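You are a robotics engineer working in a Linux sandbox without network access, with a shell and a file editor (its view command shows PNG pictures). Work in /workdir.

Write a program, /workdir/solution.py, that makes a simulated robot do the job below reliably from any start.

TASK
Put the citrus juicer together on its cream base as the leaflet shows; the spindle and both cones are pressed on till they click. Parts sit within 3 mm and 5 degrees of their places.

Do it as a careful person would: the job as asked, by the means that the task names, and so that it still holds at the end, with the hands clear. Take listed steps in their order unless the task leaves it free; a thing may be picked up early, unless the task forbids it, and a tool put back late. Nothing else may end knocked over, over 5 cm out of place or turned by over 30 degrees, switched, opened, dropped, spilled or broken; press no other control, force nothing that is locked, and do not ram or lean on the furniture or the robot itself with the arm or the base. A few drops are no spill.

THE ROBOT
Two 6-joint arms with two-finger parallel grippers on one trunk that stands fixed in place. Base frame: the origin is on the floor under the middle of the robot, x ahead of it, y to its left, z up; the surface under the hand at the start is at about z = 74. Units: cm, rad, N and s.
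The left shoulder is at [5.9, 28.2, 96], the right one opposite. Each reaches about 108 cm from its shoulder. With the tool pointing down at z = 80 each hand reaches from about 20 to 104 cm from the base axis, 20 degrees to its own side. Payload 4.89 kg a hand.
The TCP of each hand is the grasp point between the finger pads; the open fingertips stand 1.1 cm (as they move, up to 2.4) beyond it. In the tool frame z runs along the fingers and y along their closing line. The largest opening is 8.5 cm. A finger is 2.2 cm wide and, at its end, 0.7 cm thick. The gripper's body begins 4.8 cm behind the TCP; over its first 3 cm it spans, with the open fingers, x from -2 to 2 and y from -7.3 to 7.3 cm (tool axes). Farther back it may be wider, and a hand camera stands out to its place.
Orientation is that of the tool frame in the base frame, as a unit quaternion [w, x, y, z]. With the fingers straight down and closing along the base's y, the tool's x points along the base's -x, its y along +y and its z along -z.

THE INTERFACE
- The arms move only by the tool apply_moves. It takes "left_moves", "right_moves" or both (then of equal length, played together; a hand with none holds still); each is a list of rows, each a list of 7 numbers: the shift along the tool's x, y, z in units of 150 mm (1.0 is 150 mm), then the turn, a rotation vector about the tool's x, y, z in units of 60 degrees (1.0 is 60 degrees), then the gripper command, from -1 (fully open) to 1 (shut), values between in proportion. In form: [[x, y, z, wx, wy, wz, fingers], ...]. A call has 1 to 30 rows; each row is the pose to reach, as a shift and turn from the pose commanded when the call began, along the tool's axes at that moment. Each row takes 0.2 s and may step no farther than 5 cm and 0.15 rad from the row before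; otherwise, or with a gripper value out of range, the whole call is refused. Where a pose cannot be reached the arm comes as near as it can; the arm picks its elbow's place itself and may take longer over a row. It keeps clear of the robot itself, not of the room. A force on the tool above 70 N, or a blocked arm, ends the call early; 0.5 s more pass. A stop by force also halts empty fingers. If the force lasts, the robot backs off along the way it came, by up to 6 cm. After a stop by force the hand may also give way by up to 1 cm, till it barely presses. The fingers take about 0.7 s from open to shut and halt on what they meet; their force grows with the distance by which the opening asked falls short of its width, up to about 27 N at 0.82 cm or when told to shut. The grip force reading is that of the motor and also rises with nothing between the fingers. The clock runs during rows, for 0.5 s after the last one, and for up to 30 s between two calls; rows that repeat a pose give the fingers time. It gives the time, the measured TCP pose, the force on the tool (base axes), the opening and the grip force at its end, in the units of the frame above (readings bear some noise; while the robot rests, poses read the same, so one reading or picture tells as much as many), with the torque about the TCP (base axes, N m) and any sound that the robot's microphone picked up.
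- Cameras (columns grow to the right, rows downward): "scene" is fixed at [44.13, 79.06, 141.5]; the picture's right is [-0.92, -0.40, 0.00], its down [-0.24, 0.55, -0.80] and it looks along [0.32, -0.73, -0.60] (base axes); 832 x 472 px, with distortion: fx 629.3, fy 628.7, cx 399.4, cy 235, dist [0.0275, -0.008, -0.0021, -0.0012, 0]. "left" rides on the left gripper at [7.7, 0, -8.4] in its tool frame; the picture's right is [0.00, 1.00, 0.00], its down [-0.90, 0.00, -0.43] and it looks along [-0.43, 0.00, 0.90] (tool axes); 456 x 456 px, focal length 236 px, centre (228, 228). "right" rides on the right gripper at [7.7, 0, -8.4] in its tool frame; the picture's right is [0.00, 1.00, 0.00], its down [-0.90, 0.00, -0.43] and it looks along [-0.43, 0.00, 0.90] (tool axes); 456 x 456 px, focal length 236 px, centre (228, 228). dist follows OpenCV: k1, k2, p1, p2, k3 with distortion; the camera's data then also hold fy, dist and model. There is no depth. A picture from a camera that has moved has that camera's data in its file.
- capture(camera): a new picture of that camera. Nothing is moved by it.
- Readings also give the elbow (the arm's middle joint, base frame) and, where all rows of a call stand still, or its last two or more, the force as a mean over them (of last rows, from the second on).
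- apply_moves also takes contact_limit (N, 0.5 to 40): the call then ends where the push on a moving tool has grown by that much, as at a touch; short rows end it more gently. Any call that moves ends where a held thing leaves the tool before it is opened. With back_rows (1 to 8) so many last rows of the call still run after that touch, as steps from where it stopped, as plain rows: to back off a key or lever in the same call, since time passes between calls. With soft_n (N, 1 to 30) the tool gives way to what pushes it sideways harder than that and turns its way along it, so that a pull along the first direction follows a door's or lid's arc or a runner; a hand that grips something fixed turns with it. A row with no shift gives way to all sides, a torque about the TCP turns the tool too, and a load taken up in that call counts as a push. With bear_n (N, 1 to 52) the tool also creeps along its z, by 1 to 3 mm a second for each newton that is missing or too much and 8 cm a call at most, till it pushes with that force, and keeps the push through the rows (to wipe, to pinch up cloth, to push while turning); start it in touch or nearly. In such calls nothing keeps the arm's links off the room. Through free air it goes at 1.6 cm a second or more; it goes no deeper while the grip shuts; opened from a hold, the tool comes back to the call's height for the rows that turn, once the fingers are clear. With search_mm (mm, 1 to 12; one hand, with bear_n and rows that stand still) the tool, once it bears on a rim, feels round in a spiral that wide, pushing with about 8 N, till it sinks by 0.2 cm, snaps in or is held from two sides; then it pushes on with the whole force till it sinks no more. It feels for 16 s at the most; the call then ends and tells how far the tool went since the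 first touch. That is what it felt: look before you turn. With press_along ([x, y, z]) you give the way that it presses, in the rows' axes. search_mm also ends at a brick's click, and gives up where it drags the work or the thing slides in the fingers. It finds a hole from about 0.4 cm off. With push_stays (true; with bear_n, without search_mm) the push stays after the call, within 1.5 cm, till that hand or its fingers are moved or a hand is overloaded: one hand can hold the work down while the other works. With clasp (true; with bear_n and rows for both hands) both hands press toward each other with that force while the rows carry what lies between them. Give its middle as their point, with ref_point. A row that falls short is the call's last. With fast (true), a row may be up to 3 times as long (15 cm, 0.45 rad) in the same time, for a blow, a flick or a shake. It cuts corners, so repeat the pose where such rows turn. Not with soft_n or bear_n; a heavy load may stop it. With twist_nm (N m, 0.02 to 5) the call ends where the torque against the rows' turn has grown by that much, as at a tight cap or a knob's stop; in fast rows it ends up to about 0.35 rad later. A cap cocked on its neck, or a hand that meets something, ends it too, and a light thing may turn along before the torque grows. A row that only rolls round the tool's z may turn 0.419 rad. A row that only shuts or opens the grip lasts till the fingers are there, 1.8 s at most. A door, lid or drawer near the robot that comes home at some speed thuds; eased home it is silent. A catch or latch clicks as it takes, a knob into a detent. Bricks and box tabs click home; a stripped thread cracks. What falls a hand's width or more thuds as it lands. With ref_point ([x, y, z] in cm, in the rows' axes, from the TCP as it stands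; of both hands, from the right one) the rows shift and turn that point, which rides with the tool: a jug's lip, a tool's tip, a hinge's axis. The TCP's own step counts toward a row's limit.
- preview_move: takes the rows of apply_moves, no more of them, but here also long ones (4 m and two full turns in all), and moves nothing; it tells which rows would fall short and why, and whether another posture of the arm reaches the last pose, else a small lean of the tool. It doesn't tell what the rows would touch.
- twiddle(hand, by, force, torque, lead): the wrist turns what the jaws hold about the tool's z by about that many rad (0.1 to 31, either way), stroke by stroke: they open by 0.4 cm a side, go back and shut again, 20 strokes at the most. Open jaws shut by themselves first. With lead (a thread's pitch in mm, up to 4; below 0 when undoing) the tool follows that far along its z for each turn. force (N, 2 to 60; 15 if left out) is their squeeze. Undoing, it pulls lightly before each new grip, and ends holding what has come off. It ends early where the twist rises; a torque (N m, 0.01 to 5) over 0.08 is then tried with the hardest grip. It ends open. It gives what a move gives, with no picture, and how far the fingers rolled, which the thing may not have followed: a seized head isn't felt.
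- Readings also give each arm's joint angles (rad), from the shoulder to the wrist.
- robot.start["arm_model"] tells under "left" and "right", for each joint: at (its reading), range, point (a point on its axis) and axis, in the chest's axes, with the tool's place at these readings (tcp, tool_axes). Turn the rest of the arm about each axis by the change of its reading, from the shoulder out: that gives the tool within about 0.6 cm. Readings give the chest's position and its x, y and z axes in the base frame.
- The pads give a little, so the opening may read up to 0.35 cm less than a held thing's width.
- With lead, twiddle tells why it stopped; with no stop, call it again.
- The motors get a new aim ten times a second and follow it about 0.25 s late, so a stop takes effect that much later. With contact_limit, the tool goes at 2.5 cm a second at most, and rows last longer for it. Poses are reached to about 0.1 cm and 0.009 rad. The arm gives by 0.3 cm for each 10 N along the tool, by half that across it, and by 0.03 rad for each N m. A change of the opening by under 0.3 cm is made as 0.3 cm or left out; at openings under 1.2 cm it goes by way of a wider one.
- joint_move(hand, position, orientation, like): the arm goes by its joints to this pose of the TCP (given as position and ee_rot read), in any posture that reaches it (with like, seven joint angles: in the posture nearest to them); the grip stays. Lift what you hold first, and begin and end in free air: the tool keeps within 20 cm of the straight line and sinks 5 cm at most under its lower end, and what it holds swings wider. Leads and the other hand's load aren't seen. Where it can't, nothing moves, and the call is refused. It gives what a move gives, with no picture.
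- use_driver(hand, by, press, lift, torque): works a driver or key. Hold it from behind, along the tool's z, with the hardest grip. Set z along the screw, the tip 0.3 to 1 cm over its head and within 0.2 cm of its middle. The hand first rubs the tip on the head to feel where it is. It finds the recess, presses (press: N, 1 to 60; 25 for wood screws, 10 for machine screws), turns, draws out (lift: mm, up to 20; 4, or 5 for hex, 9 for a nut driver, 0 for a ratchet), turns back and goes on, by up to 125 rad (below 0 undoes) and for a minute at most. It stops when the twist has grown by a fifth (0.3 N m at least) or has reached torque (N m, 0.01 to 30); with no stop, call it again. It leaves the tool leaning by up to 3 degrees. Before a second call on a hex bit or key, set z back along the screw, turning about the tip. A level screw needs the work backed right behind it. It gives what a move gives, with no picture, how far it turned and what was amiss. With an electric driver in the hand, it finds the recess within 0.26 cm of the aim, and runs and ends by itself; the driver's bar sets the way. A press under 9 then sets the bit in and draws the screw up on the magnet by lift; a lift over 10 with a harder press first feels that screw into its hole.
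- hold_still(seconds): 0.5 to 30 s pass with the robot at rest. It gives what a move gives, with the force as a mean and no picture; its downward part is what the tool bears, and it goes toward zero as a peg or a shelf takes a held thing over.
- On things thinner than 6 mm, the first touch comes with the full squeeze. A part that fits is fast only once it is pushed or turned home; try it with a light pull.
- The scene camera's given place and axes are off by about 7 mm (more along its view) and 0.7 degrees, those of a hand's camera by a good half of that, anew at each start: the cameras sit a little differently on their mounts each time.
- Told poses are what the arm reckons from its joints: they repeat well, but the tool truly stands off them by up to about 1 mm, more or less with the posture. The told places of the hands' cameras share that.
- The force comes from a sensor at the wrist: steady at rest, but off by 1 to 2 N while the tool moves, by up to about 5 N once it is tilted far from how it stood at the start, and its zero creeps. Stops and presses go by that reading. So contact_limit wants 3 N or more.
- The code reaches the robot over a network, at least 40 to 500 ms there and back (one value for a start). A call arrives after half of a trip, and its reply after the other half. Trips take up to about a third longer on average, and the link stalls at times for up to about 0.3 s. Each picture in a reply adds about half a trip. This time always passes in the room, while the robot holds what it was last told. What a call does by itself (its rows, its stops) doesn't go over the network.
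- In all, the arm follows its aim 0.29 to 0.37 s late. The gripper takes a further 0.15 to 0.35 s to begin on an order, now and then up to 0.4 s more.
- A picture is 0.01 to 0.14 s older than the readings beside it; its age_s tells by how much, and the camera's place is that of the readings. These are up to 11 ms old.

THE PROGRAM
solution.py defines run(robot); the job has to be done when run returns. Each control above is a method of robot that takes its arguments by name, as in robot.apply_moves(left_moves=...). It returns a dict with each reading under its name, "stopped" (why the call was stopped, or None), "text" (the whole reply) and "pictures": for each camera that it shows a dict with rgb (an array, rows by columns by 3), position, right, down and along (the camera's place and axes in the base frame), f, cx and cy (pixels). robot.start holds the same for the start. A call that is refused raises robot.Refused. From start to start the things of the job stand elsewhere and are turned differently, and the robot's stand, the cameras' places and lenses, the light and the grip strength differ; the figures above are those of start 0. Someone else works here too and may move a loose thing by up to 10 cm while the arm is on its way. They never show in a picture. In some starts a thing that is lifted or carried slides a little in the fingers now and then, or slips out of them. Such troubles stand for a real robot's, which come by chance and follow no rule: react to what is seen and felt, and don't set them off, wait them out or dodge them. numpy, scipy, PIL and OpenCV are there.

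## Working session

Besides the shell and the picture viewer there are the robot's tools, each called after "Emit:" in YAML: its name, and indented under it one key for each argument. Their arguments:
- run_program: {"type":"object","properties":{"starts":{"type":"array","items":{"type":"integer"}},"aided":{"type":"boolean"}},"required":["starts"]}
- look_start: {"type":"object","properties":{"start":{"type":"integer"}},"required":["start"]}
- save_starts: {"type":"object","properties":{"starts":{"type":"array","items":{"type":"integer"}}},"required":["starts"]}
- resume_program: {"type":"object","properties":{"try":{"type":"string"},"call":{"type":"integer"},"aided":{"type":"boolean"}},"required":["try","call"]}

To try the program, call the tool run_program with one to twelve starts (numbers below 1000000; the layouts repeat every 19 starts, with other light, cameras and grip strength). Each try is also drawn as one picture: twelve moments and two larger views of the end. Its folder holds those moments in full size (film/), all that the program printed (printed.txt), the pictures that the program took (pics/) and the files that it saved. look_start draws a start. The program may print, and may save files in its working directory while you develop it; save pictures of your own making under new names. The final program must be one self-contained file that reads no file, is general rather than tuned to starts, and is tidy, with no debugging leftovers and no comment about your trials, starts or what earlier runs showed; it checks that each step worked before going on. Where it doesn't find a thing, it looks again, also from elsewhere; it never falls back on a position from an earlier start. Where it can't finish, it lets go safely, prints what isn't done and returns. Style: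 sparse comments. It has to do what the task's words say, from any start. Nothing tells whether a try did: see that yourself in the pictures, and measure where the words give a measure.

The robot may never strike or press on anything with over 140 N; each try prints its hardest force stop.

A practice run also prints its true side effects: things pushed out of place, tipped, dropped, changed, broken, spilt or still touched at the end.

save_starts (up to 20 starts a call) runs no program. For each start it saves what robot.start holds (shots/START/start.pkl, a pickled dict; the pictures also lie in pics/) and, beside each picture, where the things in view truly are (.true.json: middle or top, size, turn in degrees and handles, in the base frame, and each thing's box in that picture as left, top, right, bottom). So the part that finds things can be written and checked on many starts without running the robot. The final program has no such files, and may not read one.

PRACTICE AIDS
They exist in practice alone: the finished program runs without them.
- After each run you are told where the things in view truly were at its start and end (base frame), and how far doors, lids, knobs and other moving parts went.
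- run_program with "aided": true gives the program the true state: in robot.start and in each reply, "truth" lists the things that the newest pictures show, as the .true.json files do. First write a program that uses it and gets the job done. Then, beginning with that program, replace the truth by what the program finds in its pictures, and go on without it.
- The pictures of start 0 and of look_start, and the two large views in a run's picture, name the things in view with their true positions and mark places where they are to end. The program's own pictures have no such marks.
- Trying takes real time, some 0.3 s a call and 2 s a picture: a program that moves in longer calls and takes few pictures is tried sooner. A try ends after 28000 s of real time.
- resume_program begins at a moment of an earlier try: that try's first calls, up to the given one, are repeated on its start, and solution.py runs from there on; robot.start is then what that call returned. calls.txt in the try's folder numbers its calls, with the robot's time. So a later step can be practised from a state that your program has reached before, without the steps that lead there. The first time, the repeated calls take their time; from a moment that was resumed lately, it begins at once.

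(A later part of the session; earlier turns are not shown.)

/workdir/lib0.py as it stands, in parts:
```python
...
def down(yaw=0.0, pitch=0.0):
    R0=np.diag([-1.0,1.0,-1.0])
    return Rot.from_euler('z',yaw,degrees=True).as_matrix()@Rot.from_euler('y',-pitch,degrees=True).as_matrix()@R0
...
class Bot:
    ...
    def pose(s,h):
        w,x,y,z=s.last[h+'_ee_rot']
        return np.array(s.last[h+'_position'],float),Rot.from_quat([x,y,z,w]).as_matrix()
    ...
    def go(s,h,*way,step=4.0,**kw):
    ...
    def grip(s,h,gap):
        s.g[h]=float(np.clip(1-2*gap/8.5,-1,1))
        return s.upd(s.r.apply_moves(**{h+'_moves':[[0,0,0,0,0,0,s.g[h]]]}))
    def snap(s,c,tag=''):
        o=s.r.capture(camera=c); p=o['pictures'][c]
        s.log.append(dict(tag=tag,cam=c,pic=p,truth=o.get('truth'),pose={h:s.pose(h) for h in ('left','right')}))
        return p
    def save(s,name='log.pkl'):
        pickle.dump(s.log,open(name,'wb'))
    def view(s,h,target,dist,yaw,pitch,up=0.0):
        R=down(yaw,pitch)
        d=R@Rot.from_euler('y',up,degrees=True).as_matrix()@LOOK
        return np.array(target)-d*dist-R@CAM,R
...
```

```bash
cd /workdir; ls -R runs/003_start0; cat runs/003_start0/calls.txt; cat > tmp/mont.py <<'E'
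import sys,cv2,numpy as np
out=sys.argv[1]; sc=float(sys.argv[2]); nc=int(sys.argv[3]); rot=sys.argv[4]=='r'; fs=sys.argv[5:]
ims=[]
for f in fs:
    im=cv2.imread(f)
    if rot and im.shape[0]==im.shape[1]: im=im[::-1,::-1].copy()
    im=cv2.resize(im,None,fx=sc,fy=sc,interpolation=cv2.INTER_CUBIC if sc>1 else cv2.INTER_AREA)
    cv2.putText(im,f.split('/')[-1][:-4],(4,14),0,0.5,(0,255,255),1)
    ims.append(im)
H=max(i.shape[0] for i in ims);W=max(i.shape[1] for i in ims)
ims=[cv2.copyMakeBorder(i,0,H-i.shape[0],0,W-i.shape[1],0) for i in ims]
while len(ims)%nc: ims.append(np.zeros((H,W,3),np.uint8))
cv2.imwrite(out,np.vstack([np.hstack(ims[i:i+nc]) for i in range(0,len(ims),nc)]))
E
python3 tmp/mont.py tmp/m.png 1.7 2 r $(ls runs/003_start0/pics/*left.png | tail -4)
```

```text
runs/003_start0:
calls.txt
film
film.png
log.pkl
pics
printed.txt
solution.py

runs/003_start0/film:
00_0s.png
01_0s.png
02_6s.png
03_6s.png
04_6s.png
05_12s.png
06_12s.png
07_16s.png
08_16s.png
09_16s.png
10_16s.png
11_16s.png

runs/003_start0/pics:
000_left.json
000_left.png
000_right.json
000_right.png
000_scene.json
000_scene.png
004_left.json
004_left.png
006_left.json
006_left.png
008_left.json
008_left.png
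011_left.json
011_left.png
013_scene.json
013_scene.png
1 2.6 s apply_moves
2 5.9 s apply_moves
3 6.2 s capture
4 7.5 s apply_moves
5 7.8 s capture
6 9.8 s apply_moves
7 10.1 s capture
8 12.1 s apply_moves
9 12.4 s capture
10 15.3 s apply_moves
11 15.6 s capture
```

View /workdir/tmp/m.png

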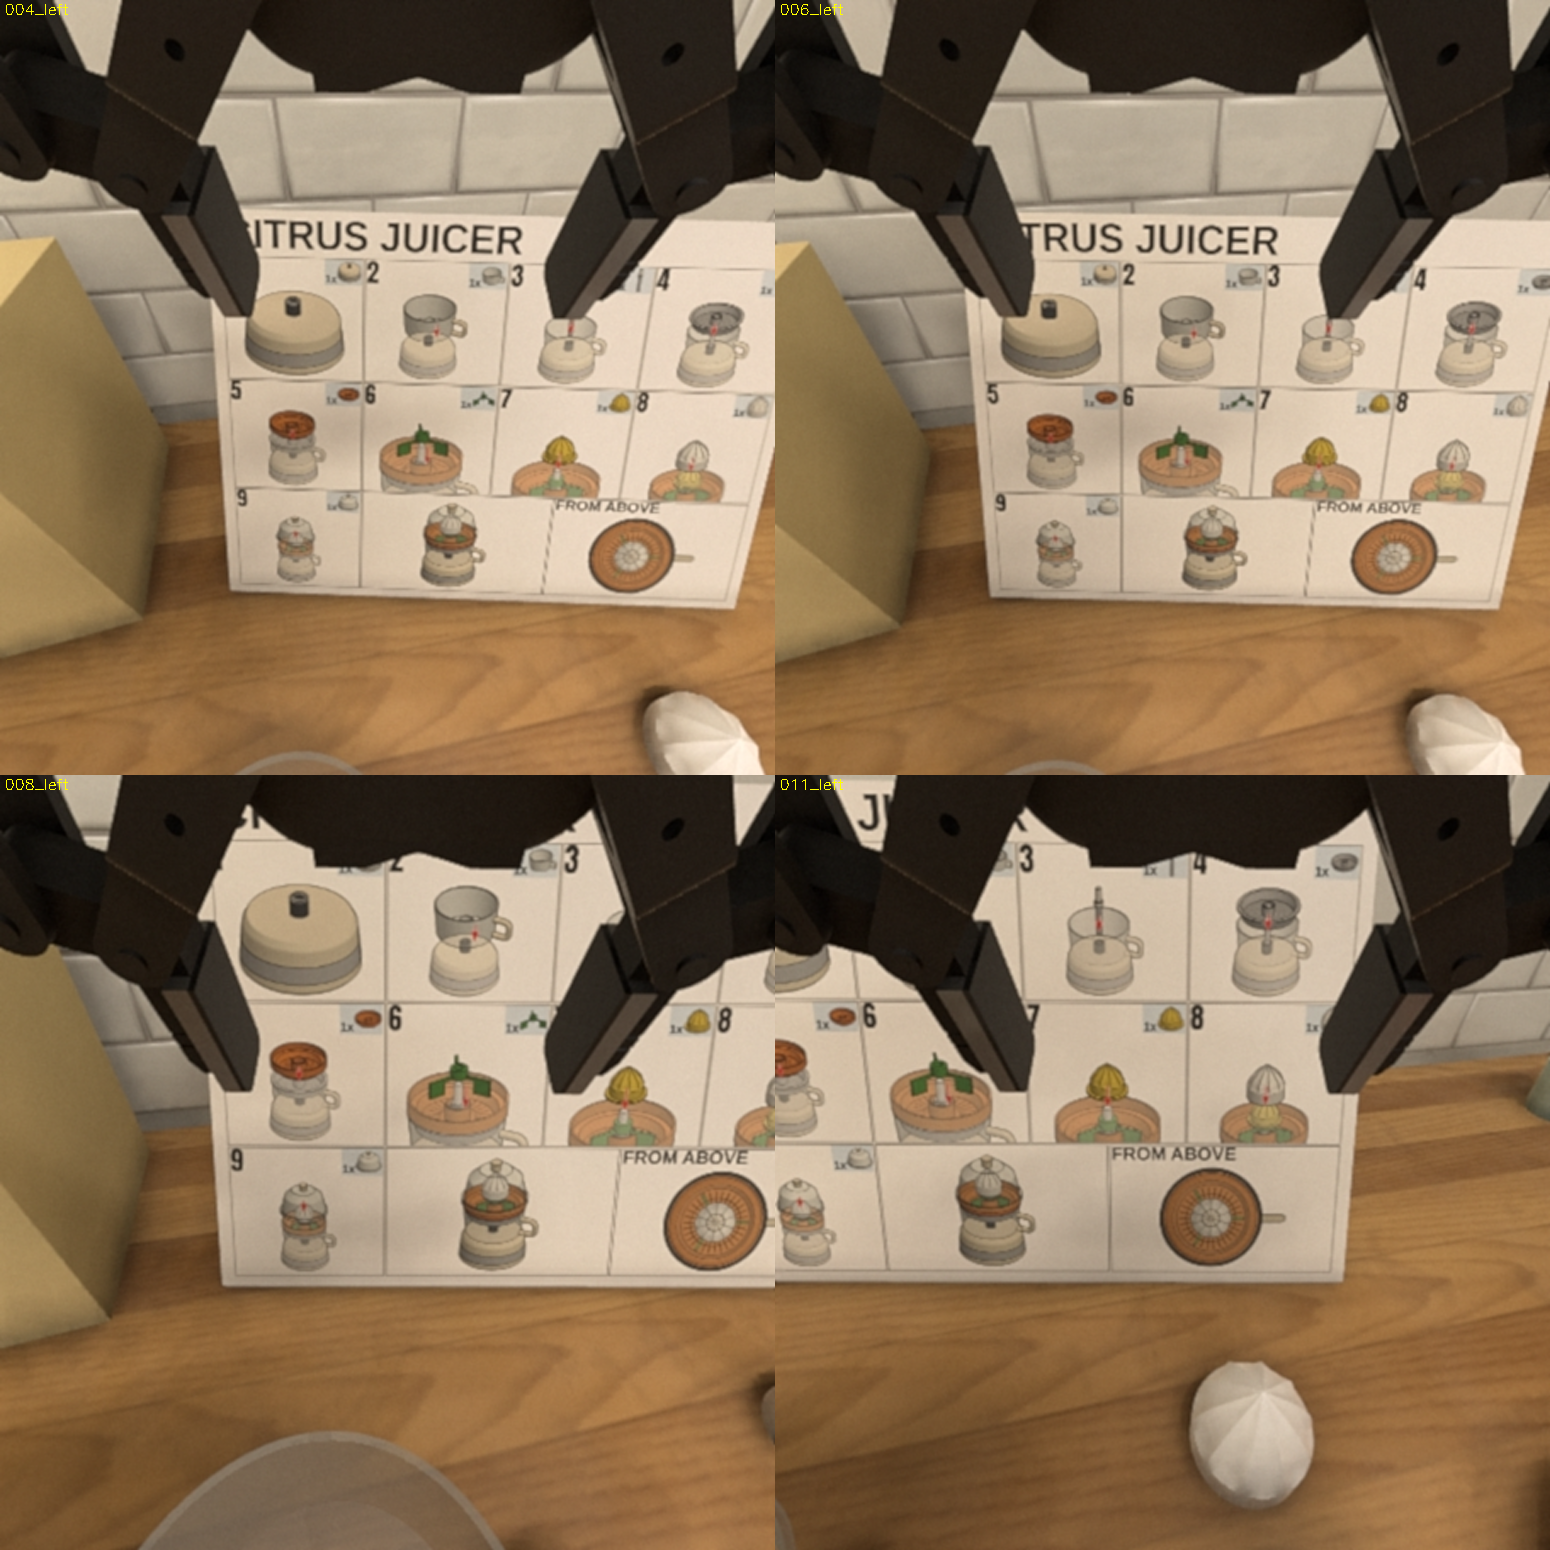

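```bash
cd /workdir; cat > exp.py <<'E'
def run(robot):
    b=Bot(robot)
    T={t['name']:t for t in robot.start['truth']}
    for h,names in (('left',['drive spindle','juice jug','fine sieve','juicer base','large cone']),('right',['small cone','pulp basket','dome lid','pulp paddle'])):
        home=b.pose(h)
        for n in names:
            c=np.array(T[n]['centre']); top=T[n]['foot_top_z'][1]
            z=max(top+3,87 if n in('large cone','fine sieve','pulp basket') else 0)
            p=np.array([c[0]+7.7,c[1],z])
            if n=='large cone': p[2]=84
            if n=='pulp paddle': p[2]=81
            b.go(h,([p[0],p[1],97],down(0,0)),(p,None))
            b.snap(h,n+' top')
            p2,R=b.view(h,c,20,0,25,up=12)
            p2[2]=max(p2[2],89)
            b.go(h,([p[0],p[1],95],None),([p2[0],p2[1],95],R),(p2,R))
            b.snap(h,n+' side')
            b.go(h,([p2[0],p2[1],97],down(0,0)))
        b.go(h,home)
    b.save()
E
cat lib0.py exp.py > solution.py
```

```text
(no output)
```

Emit:
run_program:
  starts: [0]
  aided: true

```text
start 0: the program ran to its end; ended at 72 s after 47 calls; force stops 0; side effects: none; picture: runs/004_start0/film.png
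truly, at the start (base frame, cm): juicer base middle [76.0, 5.0, 78.6], turned -90.0 degrees; juice jug middle [87.1, 27.2, 77.2], turned -86.0 degrees; fine sieve middle [67.4, 24.4, 75.2], turned -112.0 degrees; pulp basket middle [78.0, -12.5, 75.7], turned -69.0 degrees; pulp paddle middle [66.9, -31.0, 75.6], turned 151.0 degrees; dome lid middle [88.5, -30.8, 79.0], turned -174.0 degrees; drive spindle middle [72.1, 40.1, 80.0], turned -83.0 degrees; small cone middle [50.1, -17.5, 75.8], turned 115.0 degrees; large cone middle [89.9, 3.3, 76.8], turned 24.0 degrees; spindle block middle [72.1, 40.1, 75.7], turned -83.0 degrees
truly, at the end (base frame, cm): juicer base middle [76.0, 5.0, 78.6], turned -90.0 degrees; juice jug middle [87.1, 27.2, 77.2], turned -86.0 degrees; fine sieve middle [67.4, 24.4, 75.2], turned -112.0 degrees; pulp basket middle [78.0, -12.5, 75.7], turned -69.0 degrees; pulp paddle middle [66.9, -31.0, 75.6], turned 151.0 degrees; dome lid middle [88.5, -30.8, 79.0], turned -174.0 degrees; drive spindle middle [72.1, 40.1, 80.0], turned -83.0 degrees; small cone middle [50.1, -17.5, 75.8], turned 115.0 degrees; large cone middle [89.9, 3.3, 76.8], turned 24.0 degrees; spindle block middle [72.1, 40.1, 75.7], turned -83.0 degrees
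```

```bash
cd /workdir; cat > tmp/crop.py <<'E'
import sys,pickle,cv2,numpy as np
L=pickle.load(open(sys.argv[1],'rb'))
def proj(p,X):
    d=np.array(X)-p['position']; return np.array([d@p['right'],d@p['down']])/(d@p['along'])*p['f']+[p['cx'],p['cy']], d@p['along']
ims=[]
for e in L:
    n=' '.join(e['tag'].split()[:2]); t=[t for t in e['truth'] if t['name']==n][0]
    p=e['pic']; (u,v),d=proj(p,t['centre']); r=max(t['size'])*0.68*p['f']/d
    s=300/r; M=np.array([[-s,0,300+s*u],[0,-s,300+s*v]])
    im=cv2.warpAffine(p['rgb'][...,::-1],M,(600,600),flags=cv2.INTER_CUBIC); cv2.putText(im,e['tag'],(4,14),0,0.5,(0,255,255),1); ims.append(im)
for j in range(3):
    cv2.imwrite(f'tmp/c{j}.png',np.hstack([np.vstack(ims[j*6+2*i:j*6+2*i+2]) for i in range(3)]))
E
python3 tmp/crop.py runs/004_start0/log.pkl
```

```text
(no output)
```

View /workdir/tmp/c0.png

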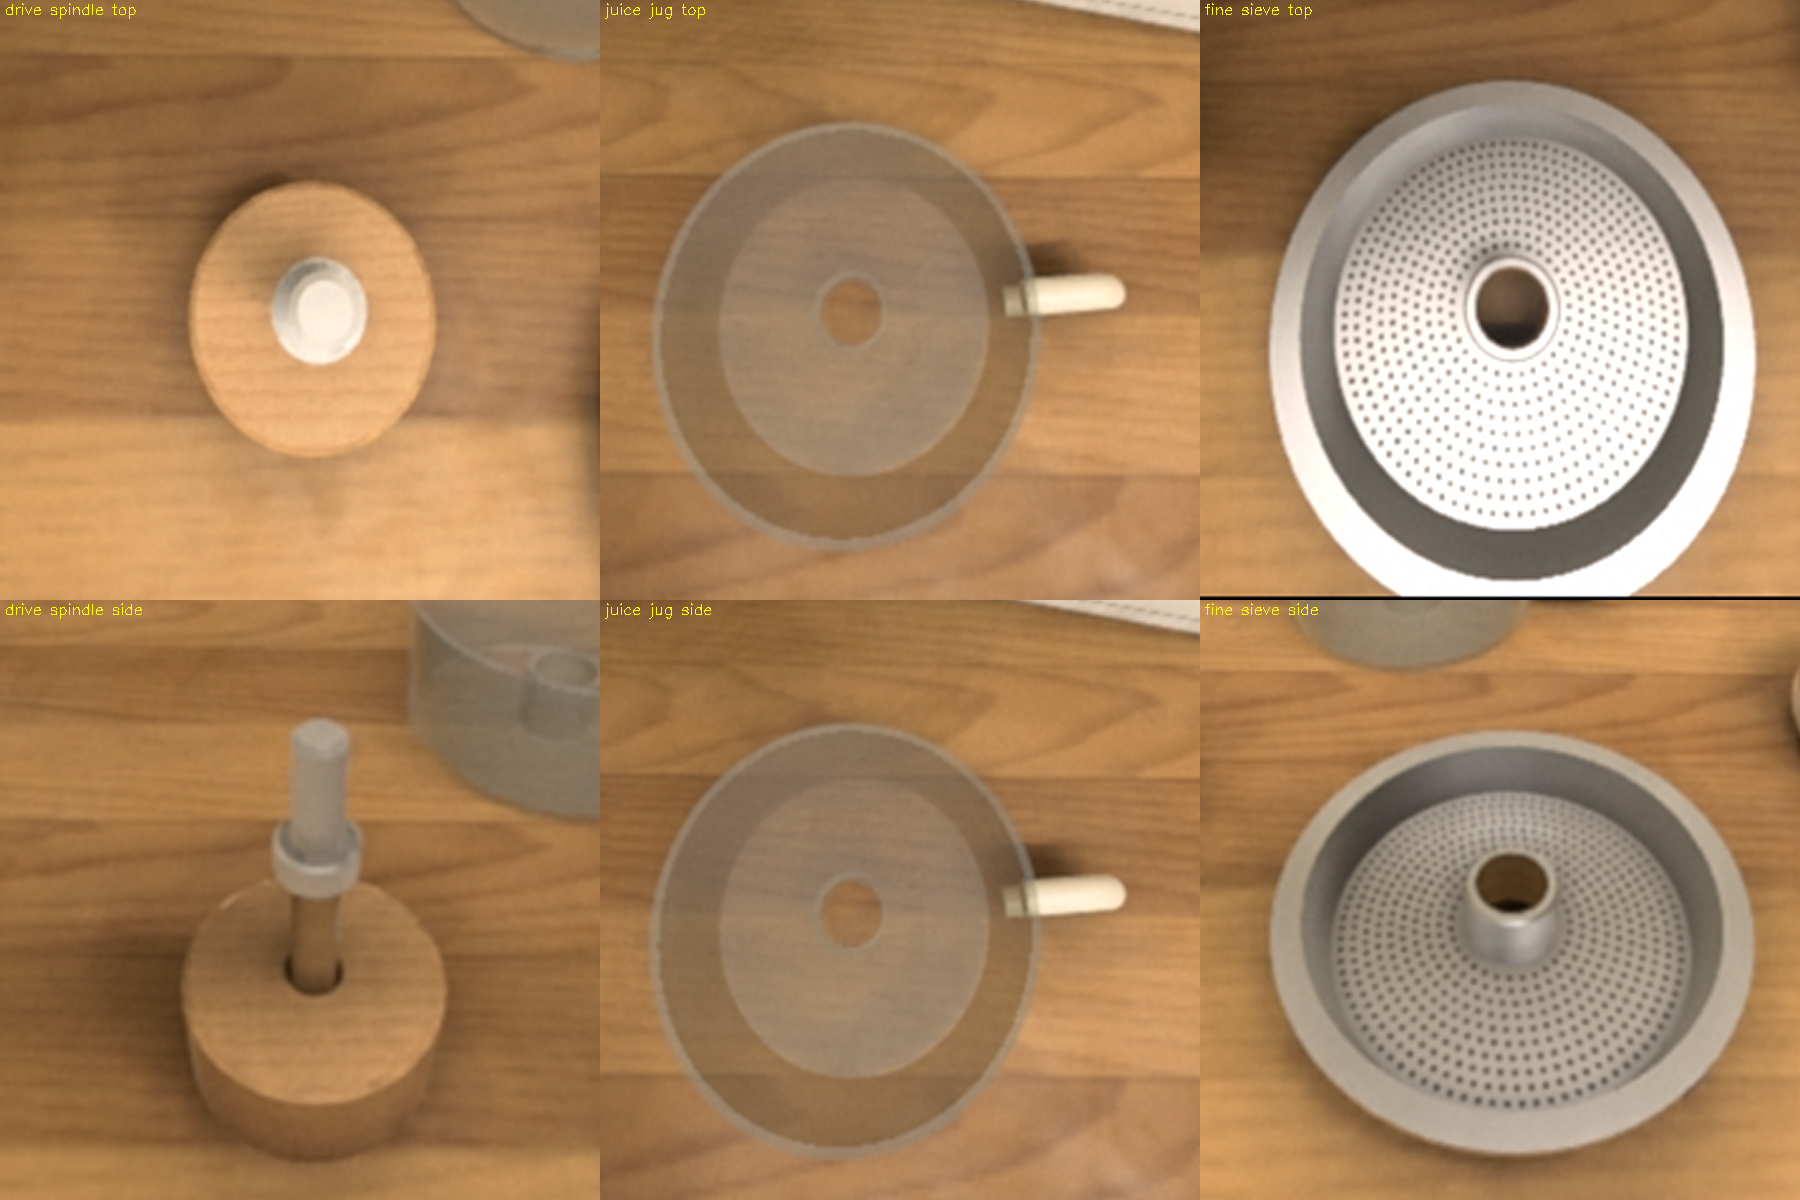

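View /workdir/tmp/c1.png

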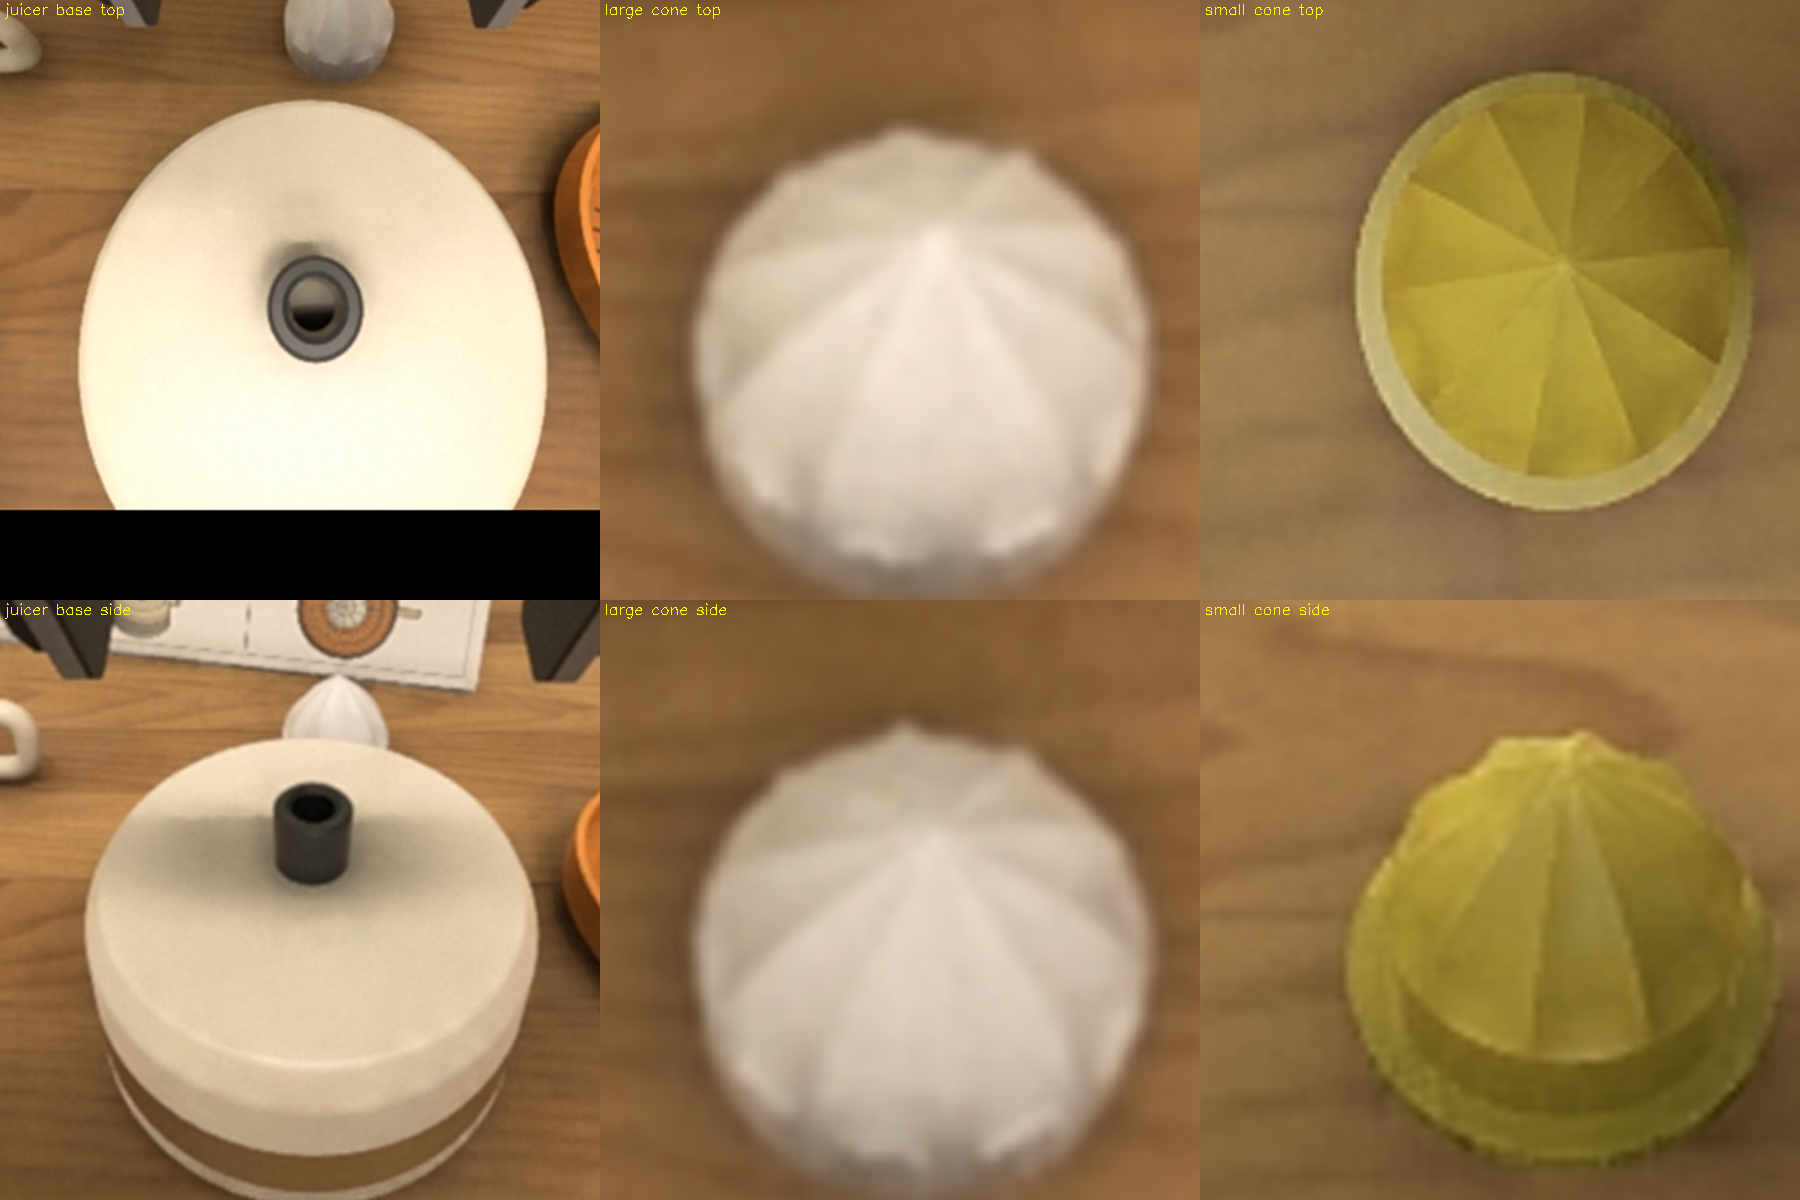

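View /workdir/tmp/c2.png

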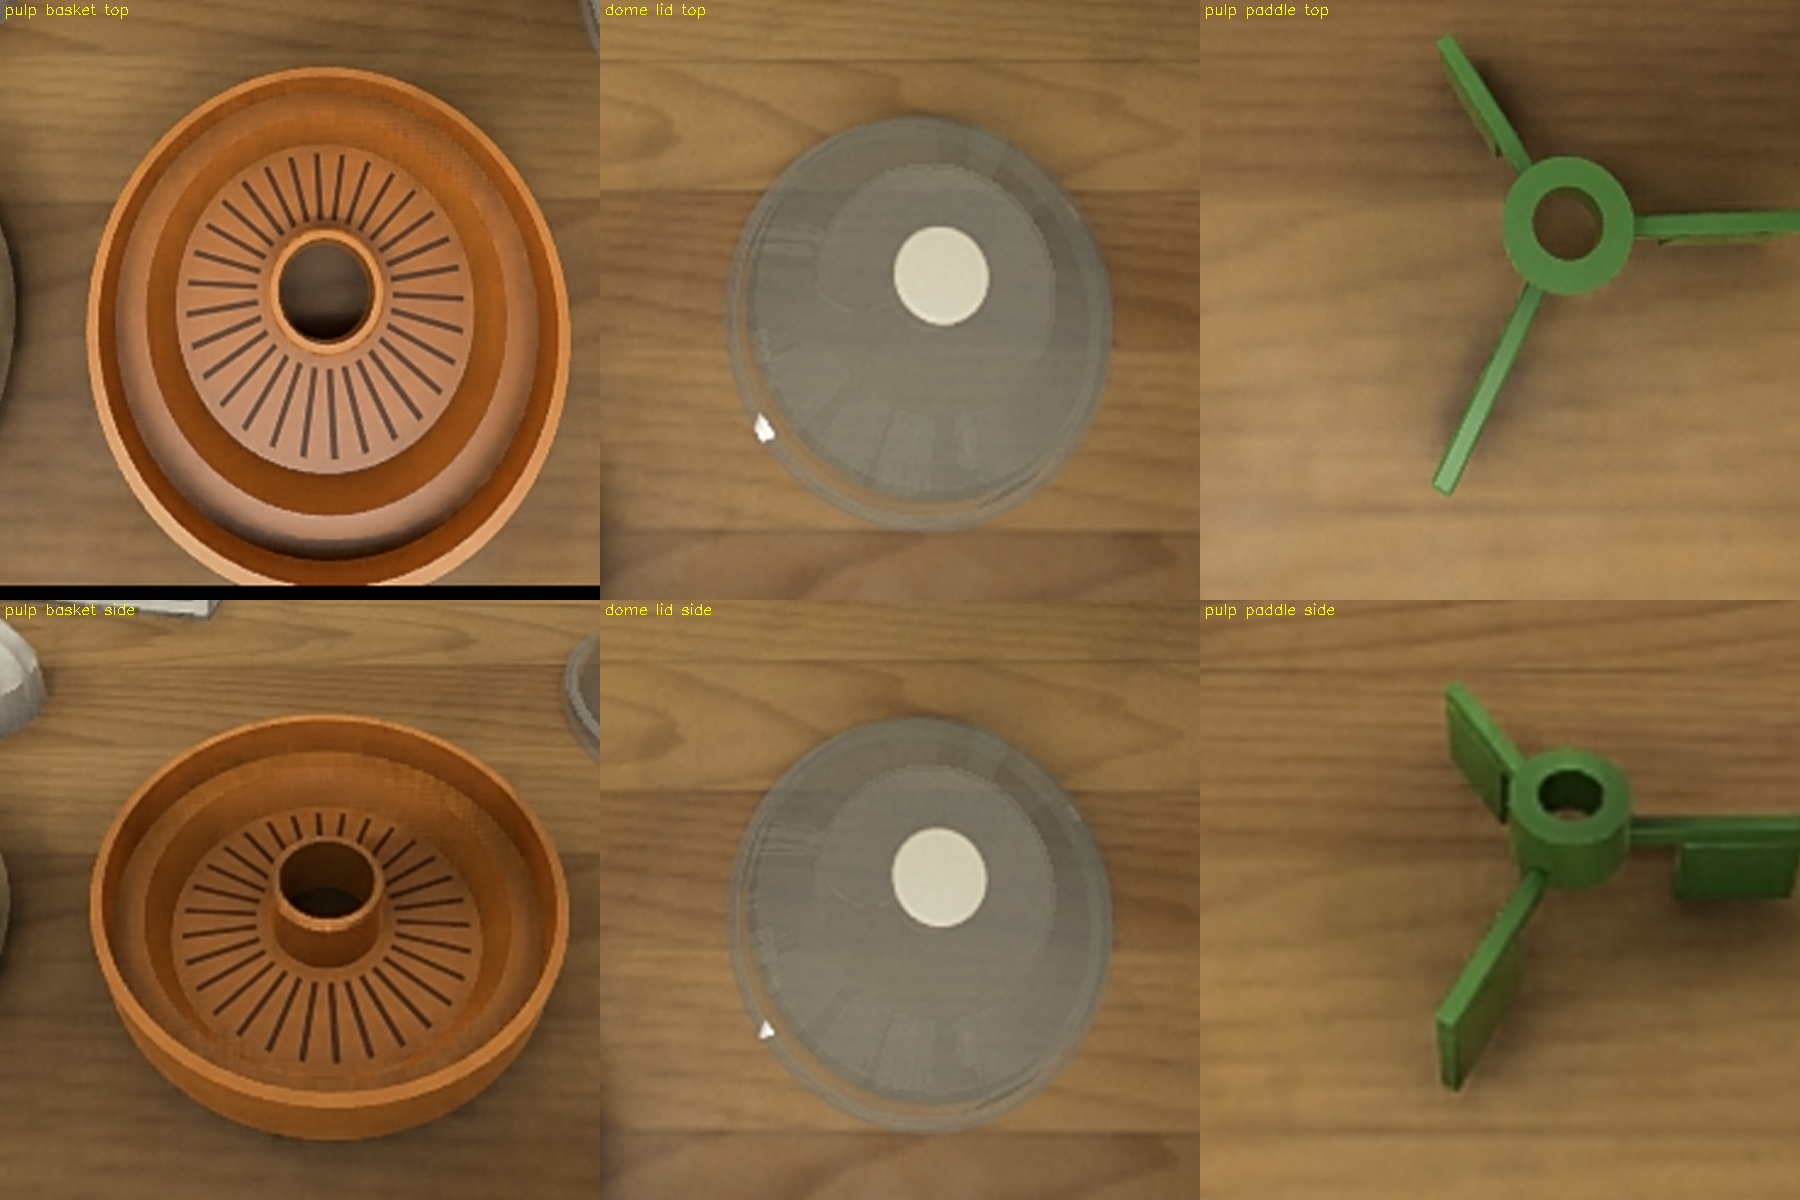

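```bash
cd /workdir; cat > exp.py <<'E'
def run(robot):
    b=Bot(robot)
    c=robot.start['pictures']['scene']
    A=np.array(c['along']); Rr=np.array(c['right']); D=np.array(c['down'])
    P=np.array(c['position'])+A*52+D*9
    # tool z along picture's down, x along picture's right / y along picture's right
    R1=np.column_stack([Rr,np.cross(D,Rr),D])
    R2=np.column_stack([np.cross(-Rr,D),-Rr,D])
    print(P,R1,R2)
    b.go('left',([60,35,110],down(0,0)))
    o=b.go('left',(P,R1)); print(b.pose('left'))
    b.snap('scene','side open'); b.snap('left','open')
    o=b.go('left',(P,R2)); print(b.pose('left'))
    b.snap('scene','front open')
    for g in (7,5.5,4,2.6,1.2,0):
        o=b.grip('left',g); print(g,o['left_finger_gap'],o['t'])
        b.snap('scene','front %.1f'%g); b.snap('left','gap %.1f'%g)
    b.save()
E
cat lib0.py exp.py > solution.py
```

```text
(no output)
```

Emit:
run_program:
  starts: [0]
  aided: true

```text
start 0: the program ran to its end; ended at 22 s after 24 calls; force stops 0; side effects: none; picture: runs/005_start0/film.png
truly, at the start (base frame, cm): juicer base middle [76.0, 5.0, 78.6], turned -90.0 degrees; juice jug middle [87.1, 27.2, 77.2], turned -86.0 degrees; fine sieve middle [67.4, 24.4, 75.2], turned -112.0 degrees; pulp basket middle [78.0, -12.5, 75.7], turned -69.0 degrees; pulp paddle middle [66.9, -31.0, 75.6], turned 151.0 degrees; dome lid middle [88.5, -30.8, 79.0], turned -174.0 degrees; drive spindle middle [72.1, 40.1, 80.0], turned -83.0 degrees; small cone middle [50.1, -17.5, 75.8], turned 115.0 degrees; large cone middle [89.9, 3.3, 76.8], turned 24.0 degrees; spindle block middle [72.1, 40.1, 75.7], turned -83.0 degrees
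truly, at the end (base frame, cm): juicer base middle [76.0, 5.0, 78.6], turned -90.0 degrees; juice jug middle [87.1, 27.2, 77.2], turned -86.0 degrees; fine sieve middle [67.4, 24.4, 75.2], turned -112.0 degrees; pulp basket middle [78.0, -12.5, 75.7], turned -69.0 degrees; pulp paddle middle [66.9, -31.0, 75.6], turned 151.0 degrees; dome lid middle [88.5, -30.8, 79.0], turned -174.0 degrees; drive spindle middle [72.1, 40.1, 80.0], turned -83.0 degrees; small cone middle [50.1, -17.5, 75.8], turned 115.0 degrees; large cone middle [89.9, 3.3, 76.8], turned 24.0 degrees; spindle block middle [72.1, 40.1, 75.7], turned -83.0 degrees
[ 58.6604  45.8102 103.1819] [[-0.9163     -0.32084052 -0.2396    ]
 [-0.4004      0.73423119  0.5482    ]
 [ 0.          0.5982515  -0.8013    ]] [[-0.32084052  0.9163     -0.2396    ]
 [ 0.73423119  0.4004      0.5482    ]
 [ 0.5982515  -0.         -0.8013    ]]
(array([ 58.61,  45.77, 103.2 ]), array([[-0.91600352, -0.32353468, -0.23719796],
       [-0.40115852,  0.73419515,  0.54774932],
       [-0.00306631,  0.59689429, -0.80231403]]))
(array([ 58.7 ,  45.8 , 103.18]), array([[-0.3174325 ,  0.91751653, -0.23958302],
       [ 0.7358064 ,  0.39769101,  0.54811569],
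       [ 0.59818522, -0.00229699, -0.80135458]]))
7 7.04 9.4
5.5 5.52 11.6
4 4.05 13.7
2.6 2.64 16.2
1.2 1.23 18.5
0 0.0 20.8
```

View /workdir/runs/004_start0/film.png

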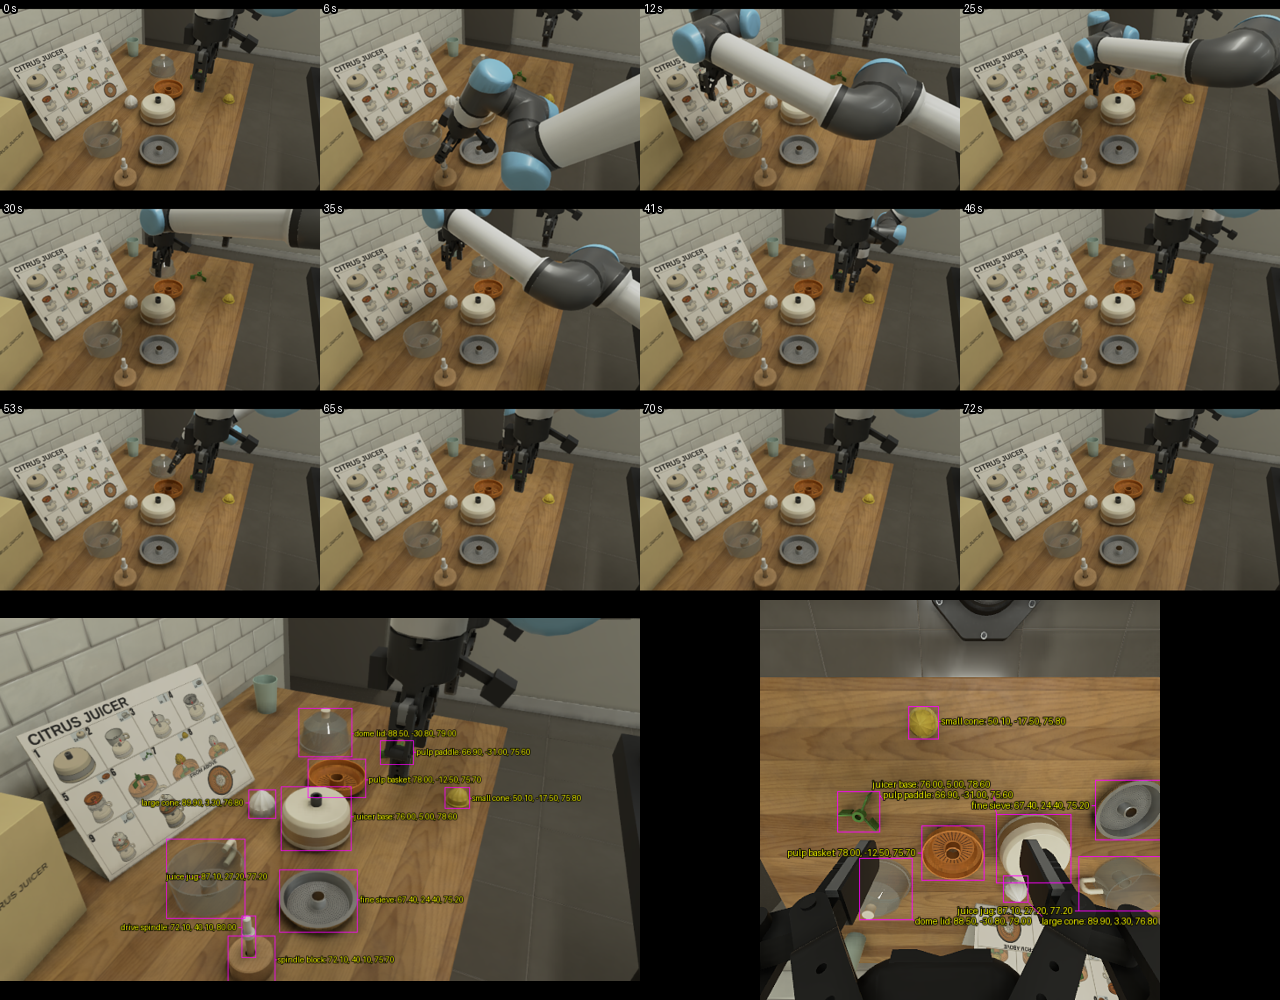

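```bash
cd /workdir; cat > tmp/grip.py <<'E'
import sys,pickle,cv2,numpy as np
L=pickle.load(open('runs/005_start0/log.pkl','rb'))
def proj(p,X):
    d=np.array(X)-p['position']; return np.stack([d@p['right'],d@p['down']],-1)/(d@p['along'])[...,None]*p['f']+[p['cx'],p['cy']]
ims=[]
S=22
for e in L:
    if e['cam']!='scene' or e['tag'] in('front 7.0','front 1.2'): continue
    P,R=e['pose']['left']; ax=0 if 'side' in e['tag'] else 1
    a,z=np.meshgrid(np.arange(-13*S,13*S)/S,np.arange(-20*S,4*S)/S)
    X=P+a[...,None]*R[:,ax]+z[...,None]*R[:,2]
    uv=proj(e['pic'],X).astype(np.float32)
    im=cv2.remap(e['pic']['rgb'][...,::-1],uv[...,0],uv[...,1],cv2.INTER_CUBIC)
    im=(255*(im/255.)**0.6).astype(np.uint8)
    for k in range(-12,13,2):
        cv2.line(im,((k+13)*S,0),((k+13)*S,24*S),(0,200,0) if k else (0,0,255),1); cv2.putText(im,str(k),((k+13)*S,24*S-4),0,0.4,(0,255,255))
    for k in range(-18,4,2):
        cv2.line(im,(0,(k+20)*S),(26*S,(k+20)*S),(0,200,0) if k else (0,0,255),1); cv2.putText(im,str(k),(0,(k+20)*S),0,0.4,(0,255,255))
    cv2.putText(im,e['tag'],(34,14),0,0.5,(0,255,255),1)
    ims.append(im)
cv2.imwrite('tmp/m.png',np.vstack([np.hstack(ims[:3]),np.hstack(ims[3:6])]))
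E
python3 tmp/grip.py
```

```text
(no output)
```

View /workdir/tmp/m.png

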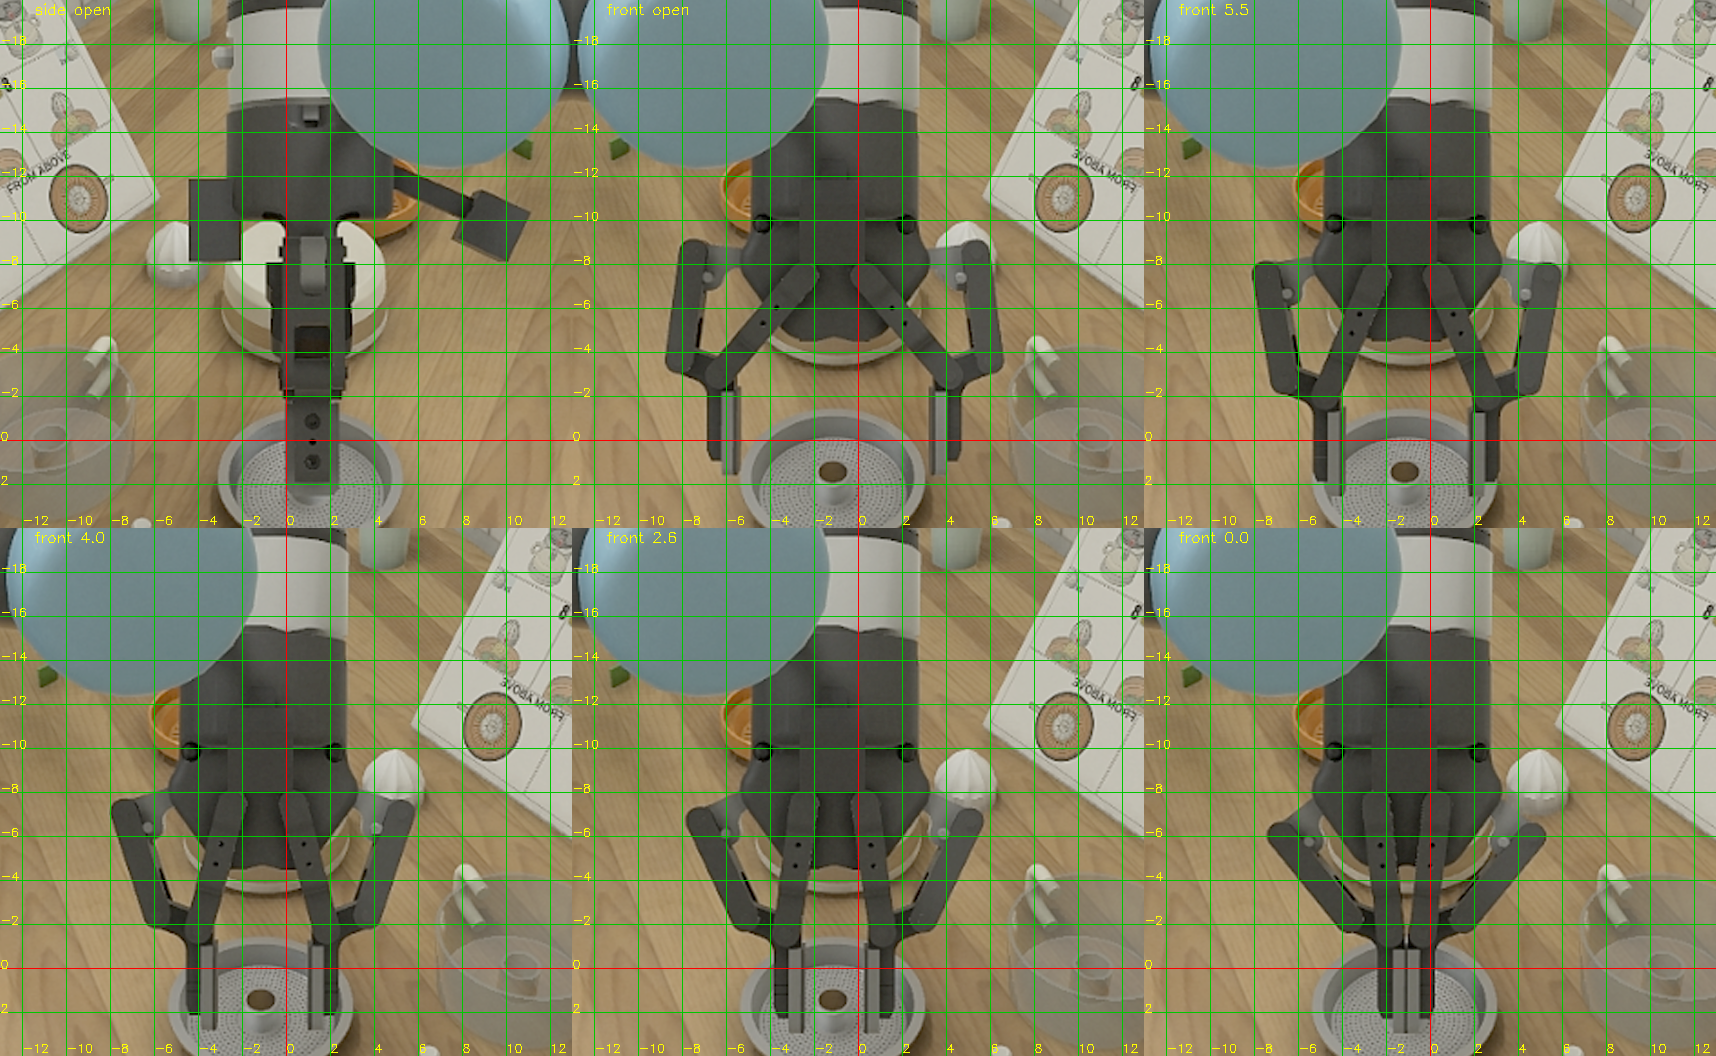

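```bash
cd /workdir; cat >> lib0.py <<'E'
PAN={'left':np.array([6,42,96.]),'right':np.array([6,-42,96.])}
OFF={'left':-13.55,'right':13.55}
def arm(h,p,R):
    z=R[:,2]; W=np.array(p)-24.2*z-PAN[h]
    phi=np.arctan2(W[1],W[0])-np.arcsin(OFF[h]/np.hypot(*W[:2]))
    u=np.array([np.cos(phi),np.sin(phi),0]); n=np.array([-u[1],u[0],0])
    a=np.cross(z,n); a/=np.linalg.norm(a)
    w=W-10*a
    return np.hypot(w@u,w[2]),np.degrees(phi)
def lean(h,p,minp=0):
    for pitch in range(minp,50,5):
        yaw=arm(h,p,down())[1]
        if arm(h,p,down(yaw,pitch))[0]<80: return yaw,pitch
def tip(g): return float(np.interp(g,[0,1.2,2.6,4,5.5,7,8.5],[2.42,2.43,2.4,2.28,2.03,1.65,1.1]))
E
cat > exp.py <<'E'
G={'juice jug':(75.0,3.0),'drive spindle':(83.3,1.2),'fine sieve':(74.7,2.6),'pulp basket':(74.7,3.2),'pulp paddle':(75.5,2.4),
   'small cone':(74.5,4.4),'large cone':(74.4,5.6),'dome lid':(82.6,2.4)}
def run(robot):
    b=Bot(robot)
    T={t['name']:t for t in robot.start['truth']}
    c=robot.start['pictures']['scene']
    A=np.array(c['along']); Rr=np.array(c['right']); D=np.array(c['down'])
    if c['position'][1]>0: h,names='left',['drive spindle','juice jug','fine sieve','small cone','large cone']
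    else: h,names='right',['pulp basket','dome lid','pulp paddle']
    other='right' if h=='left' else 'left'
    b.go(other,([45,-45 if h=='left' else 45,108],down()))
    for n in names:
        zt,w=G[n]; cc=np.array(T[n]['centre']); 
        yaw=None
        if n=='juice jug':
            a=np.radians(T[n]['yaw']); cc[:2]-=2.2*np.array([np.cos(a),np.sin(a)])
        if n=='pulp paddle':
            a=np.radians(T[n]['yaw']); cc[:2]-=1.1*np.array([np.cos(a),np.sin(a)])
        p=np.array([cc[0],cc[1],zt+tip(w)])
        yaw,pitch=lean(h,p+[0,0,12])
        if n=='pulp paddle': yaw=(T[n]['yaw']+30)%60-30
        R=down(yaw,pitch)
        p=np.array([cc[0],cc[1],zt+1.1*np.sin(np.radians(pitch))+0.8])-R[:,2]*(tip(w)-0.8)
        print(n,p,yaw,pitch)
        b.grip(h,min(8.5,w+1.6))
        b.go(h,([p[0],p[1],96],R))
        b.go(h,(p+[0,0,4],R)); b.snap(h,n+' pre')
        o=b.go(h,(p,R),contact_limit=5); print(o['stopped'],b.pose(h)[0])
        o=b.grip(h,0); print('gap',o[h+'_finger_gap'],o[h+'_gripper_force'],o[h+'_ft_force'])
        p=b.pose(h)[0]
        f0=robot.hold_still(seconds=0.5)[h+'_ft_force']
        b.go(h,([p[0],p[1],96],R)); b.snap(h,n+' held')
        o=robot.hold_still(seconds=1); print('weight',f0,o[h+'_ft_force'],o[h+'_moment'])
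        P=np.array(c['position'])+A*36-D*1
        sg=1 if h=='left' else -1
        R1=np.column_stack([sg*Rr,np.cross(D,sg*Rr),D])
        R2=np.column_stack([np.cross(Rr*sg,D)*-1,-Rr*sg,D])
        rel=R.T@down(yaw,0)
        b.go(h,([62,sg*35,112],down(0,pitch)))
        b.go(h,(P,R1@rel.T)); b.snap('scene',n+' side'); print(b.pose(h)[0]-P)
        R3=Rot.from_rotvec(-Rr*np.radians(50)).as_matrix()@R1
        if (R3[:,2]@A)>0: R3=Rot.from_rotvec(Rr*np.radians(50)).as_matrix()@R1
        b.go(h,(P,R3@rel.T)); b.snap('scene',n+' under'); print(b.pose(h)[0]-P)
        b.go(h,(P,R1@rel.T))
        b.go(h,([62,sg*35,112],down(0,pitch)))
        b.go(h,([p[0],p[1],96],R),(p+[0,0,1],R))
        b.go(h,(p,R),contact_limit=5)
        b.grip(h,min(8.5,w+1.6))
        b.go(h,([p[0],p[1],96],R))
    b.save()
E
cat lib0.py exp.py > solution.py
```

```text
(no output)
```

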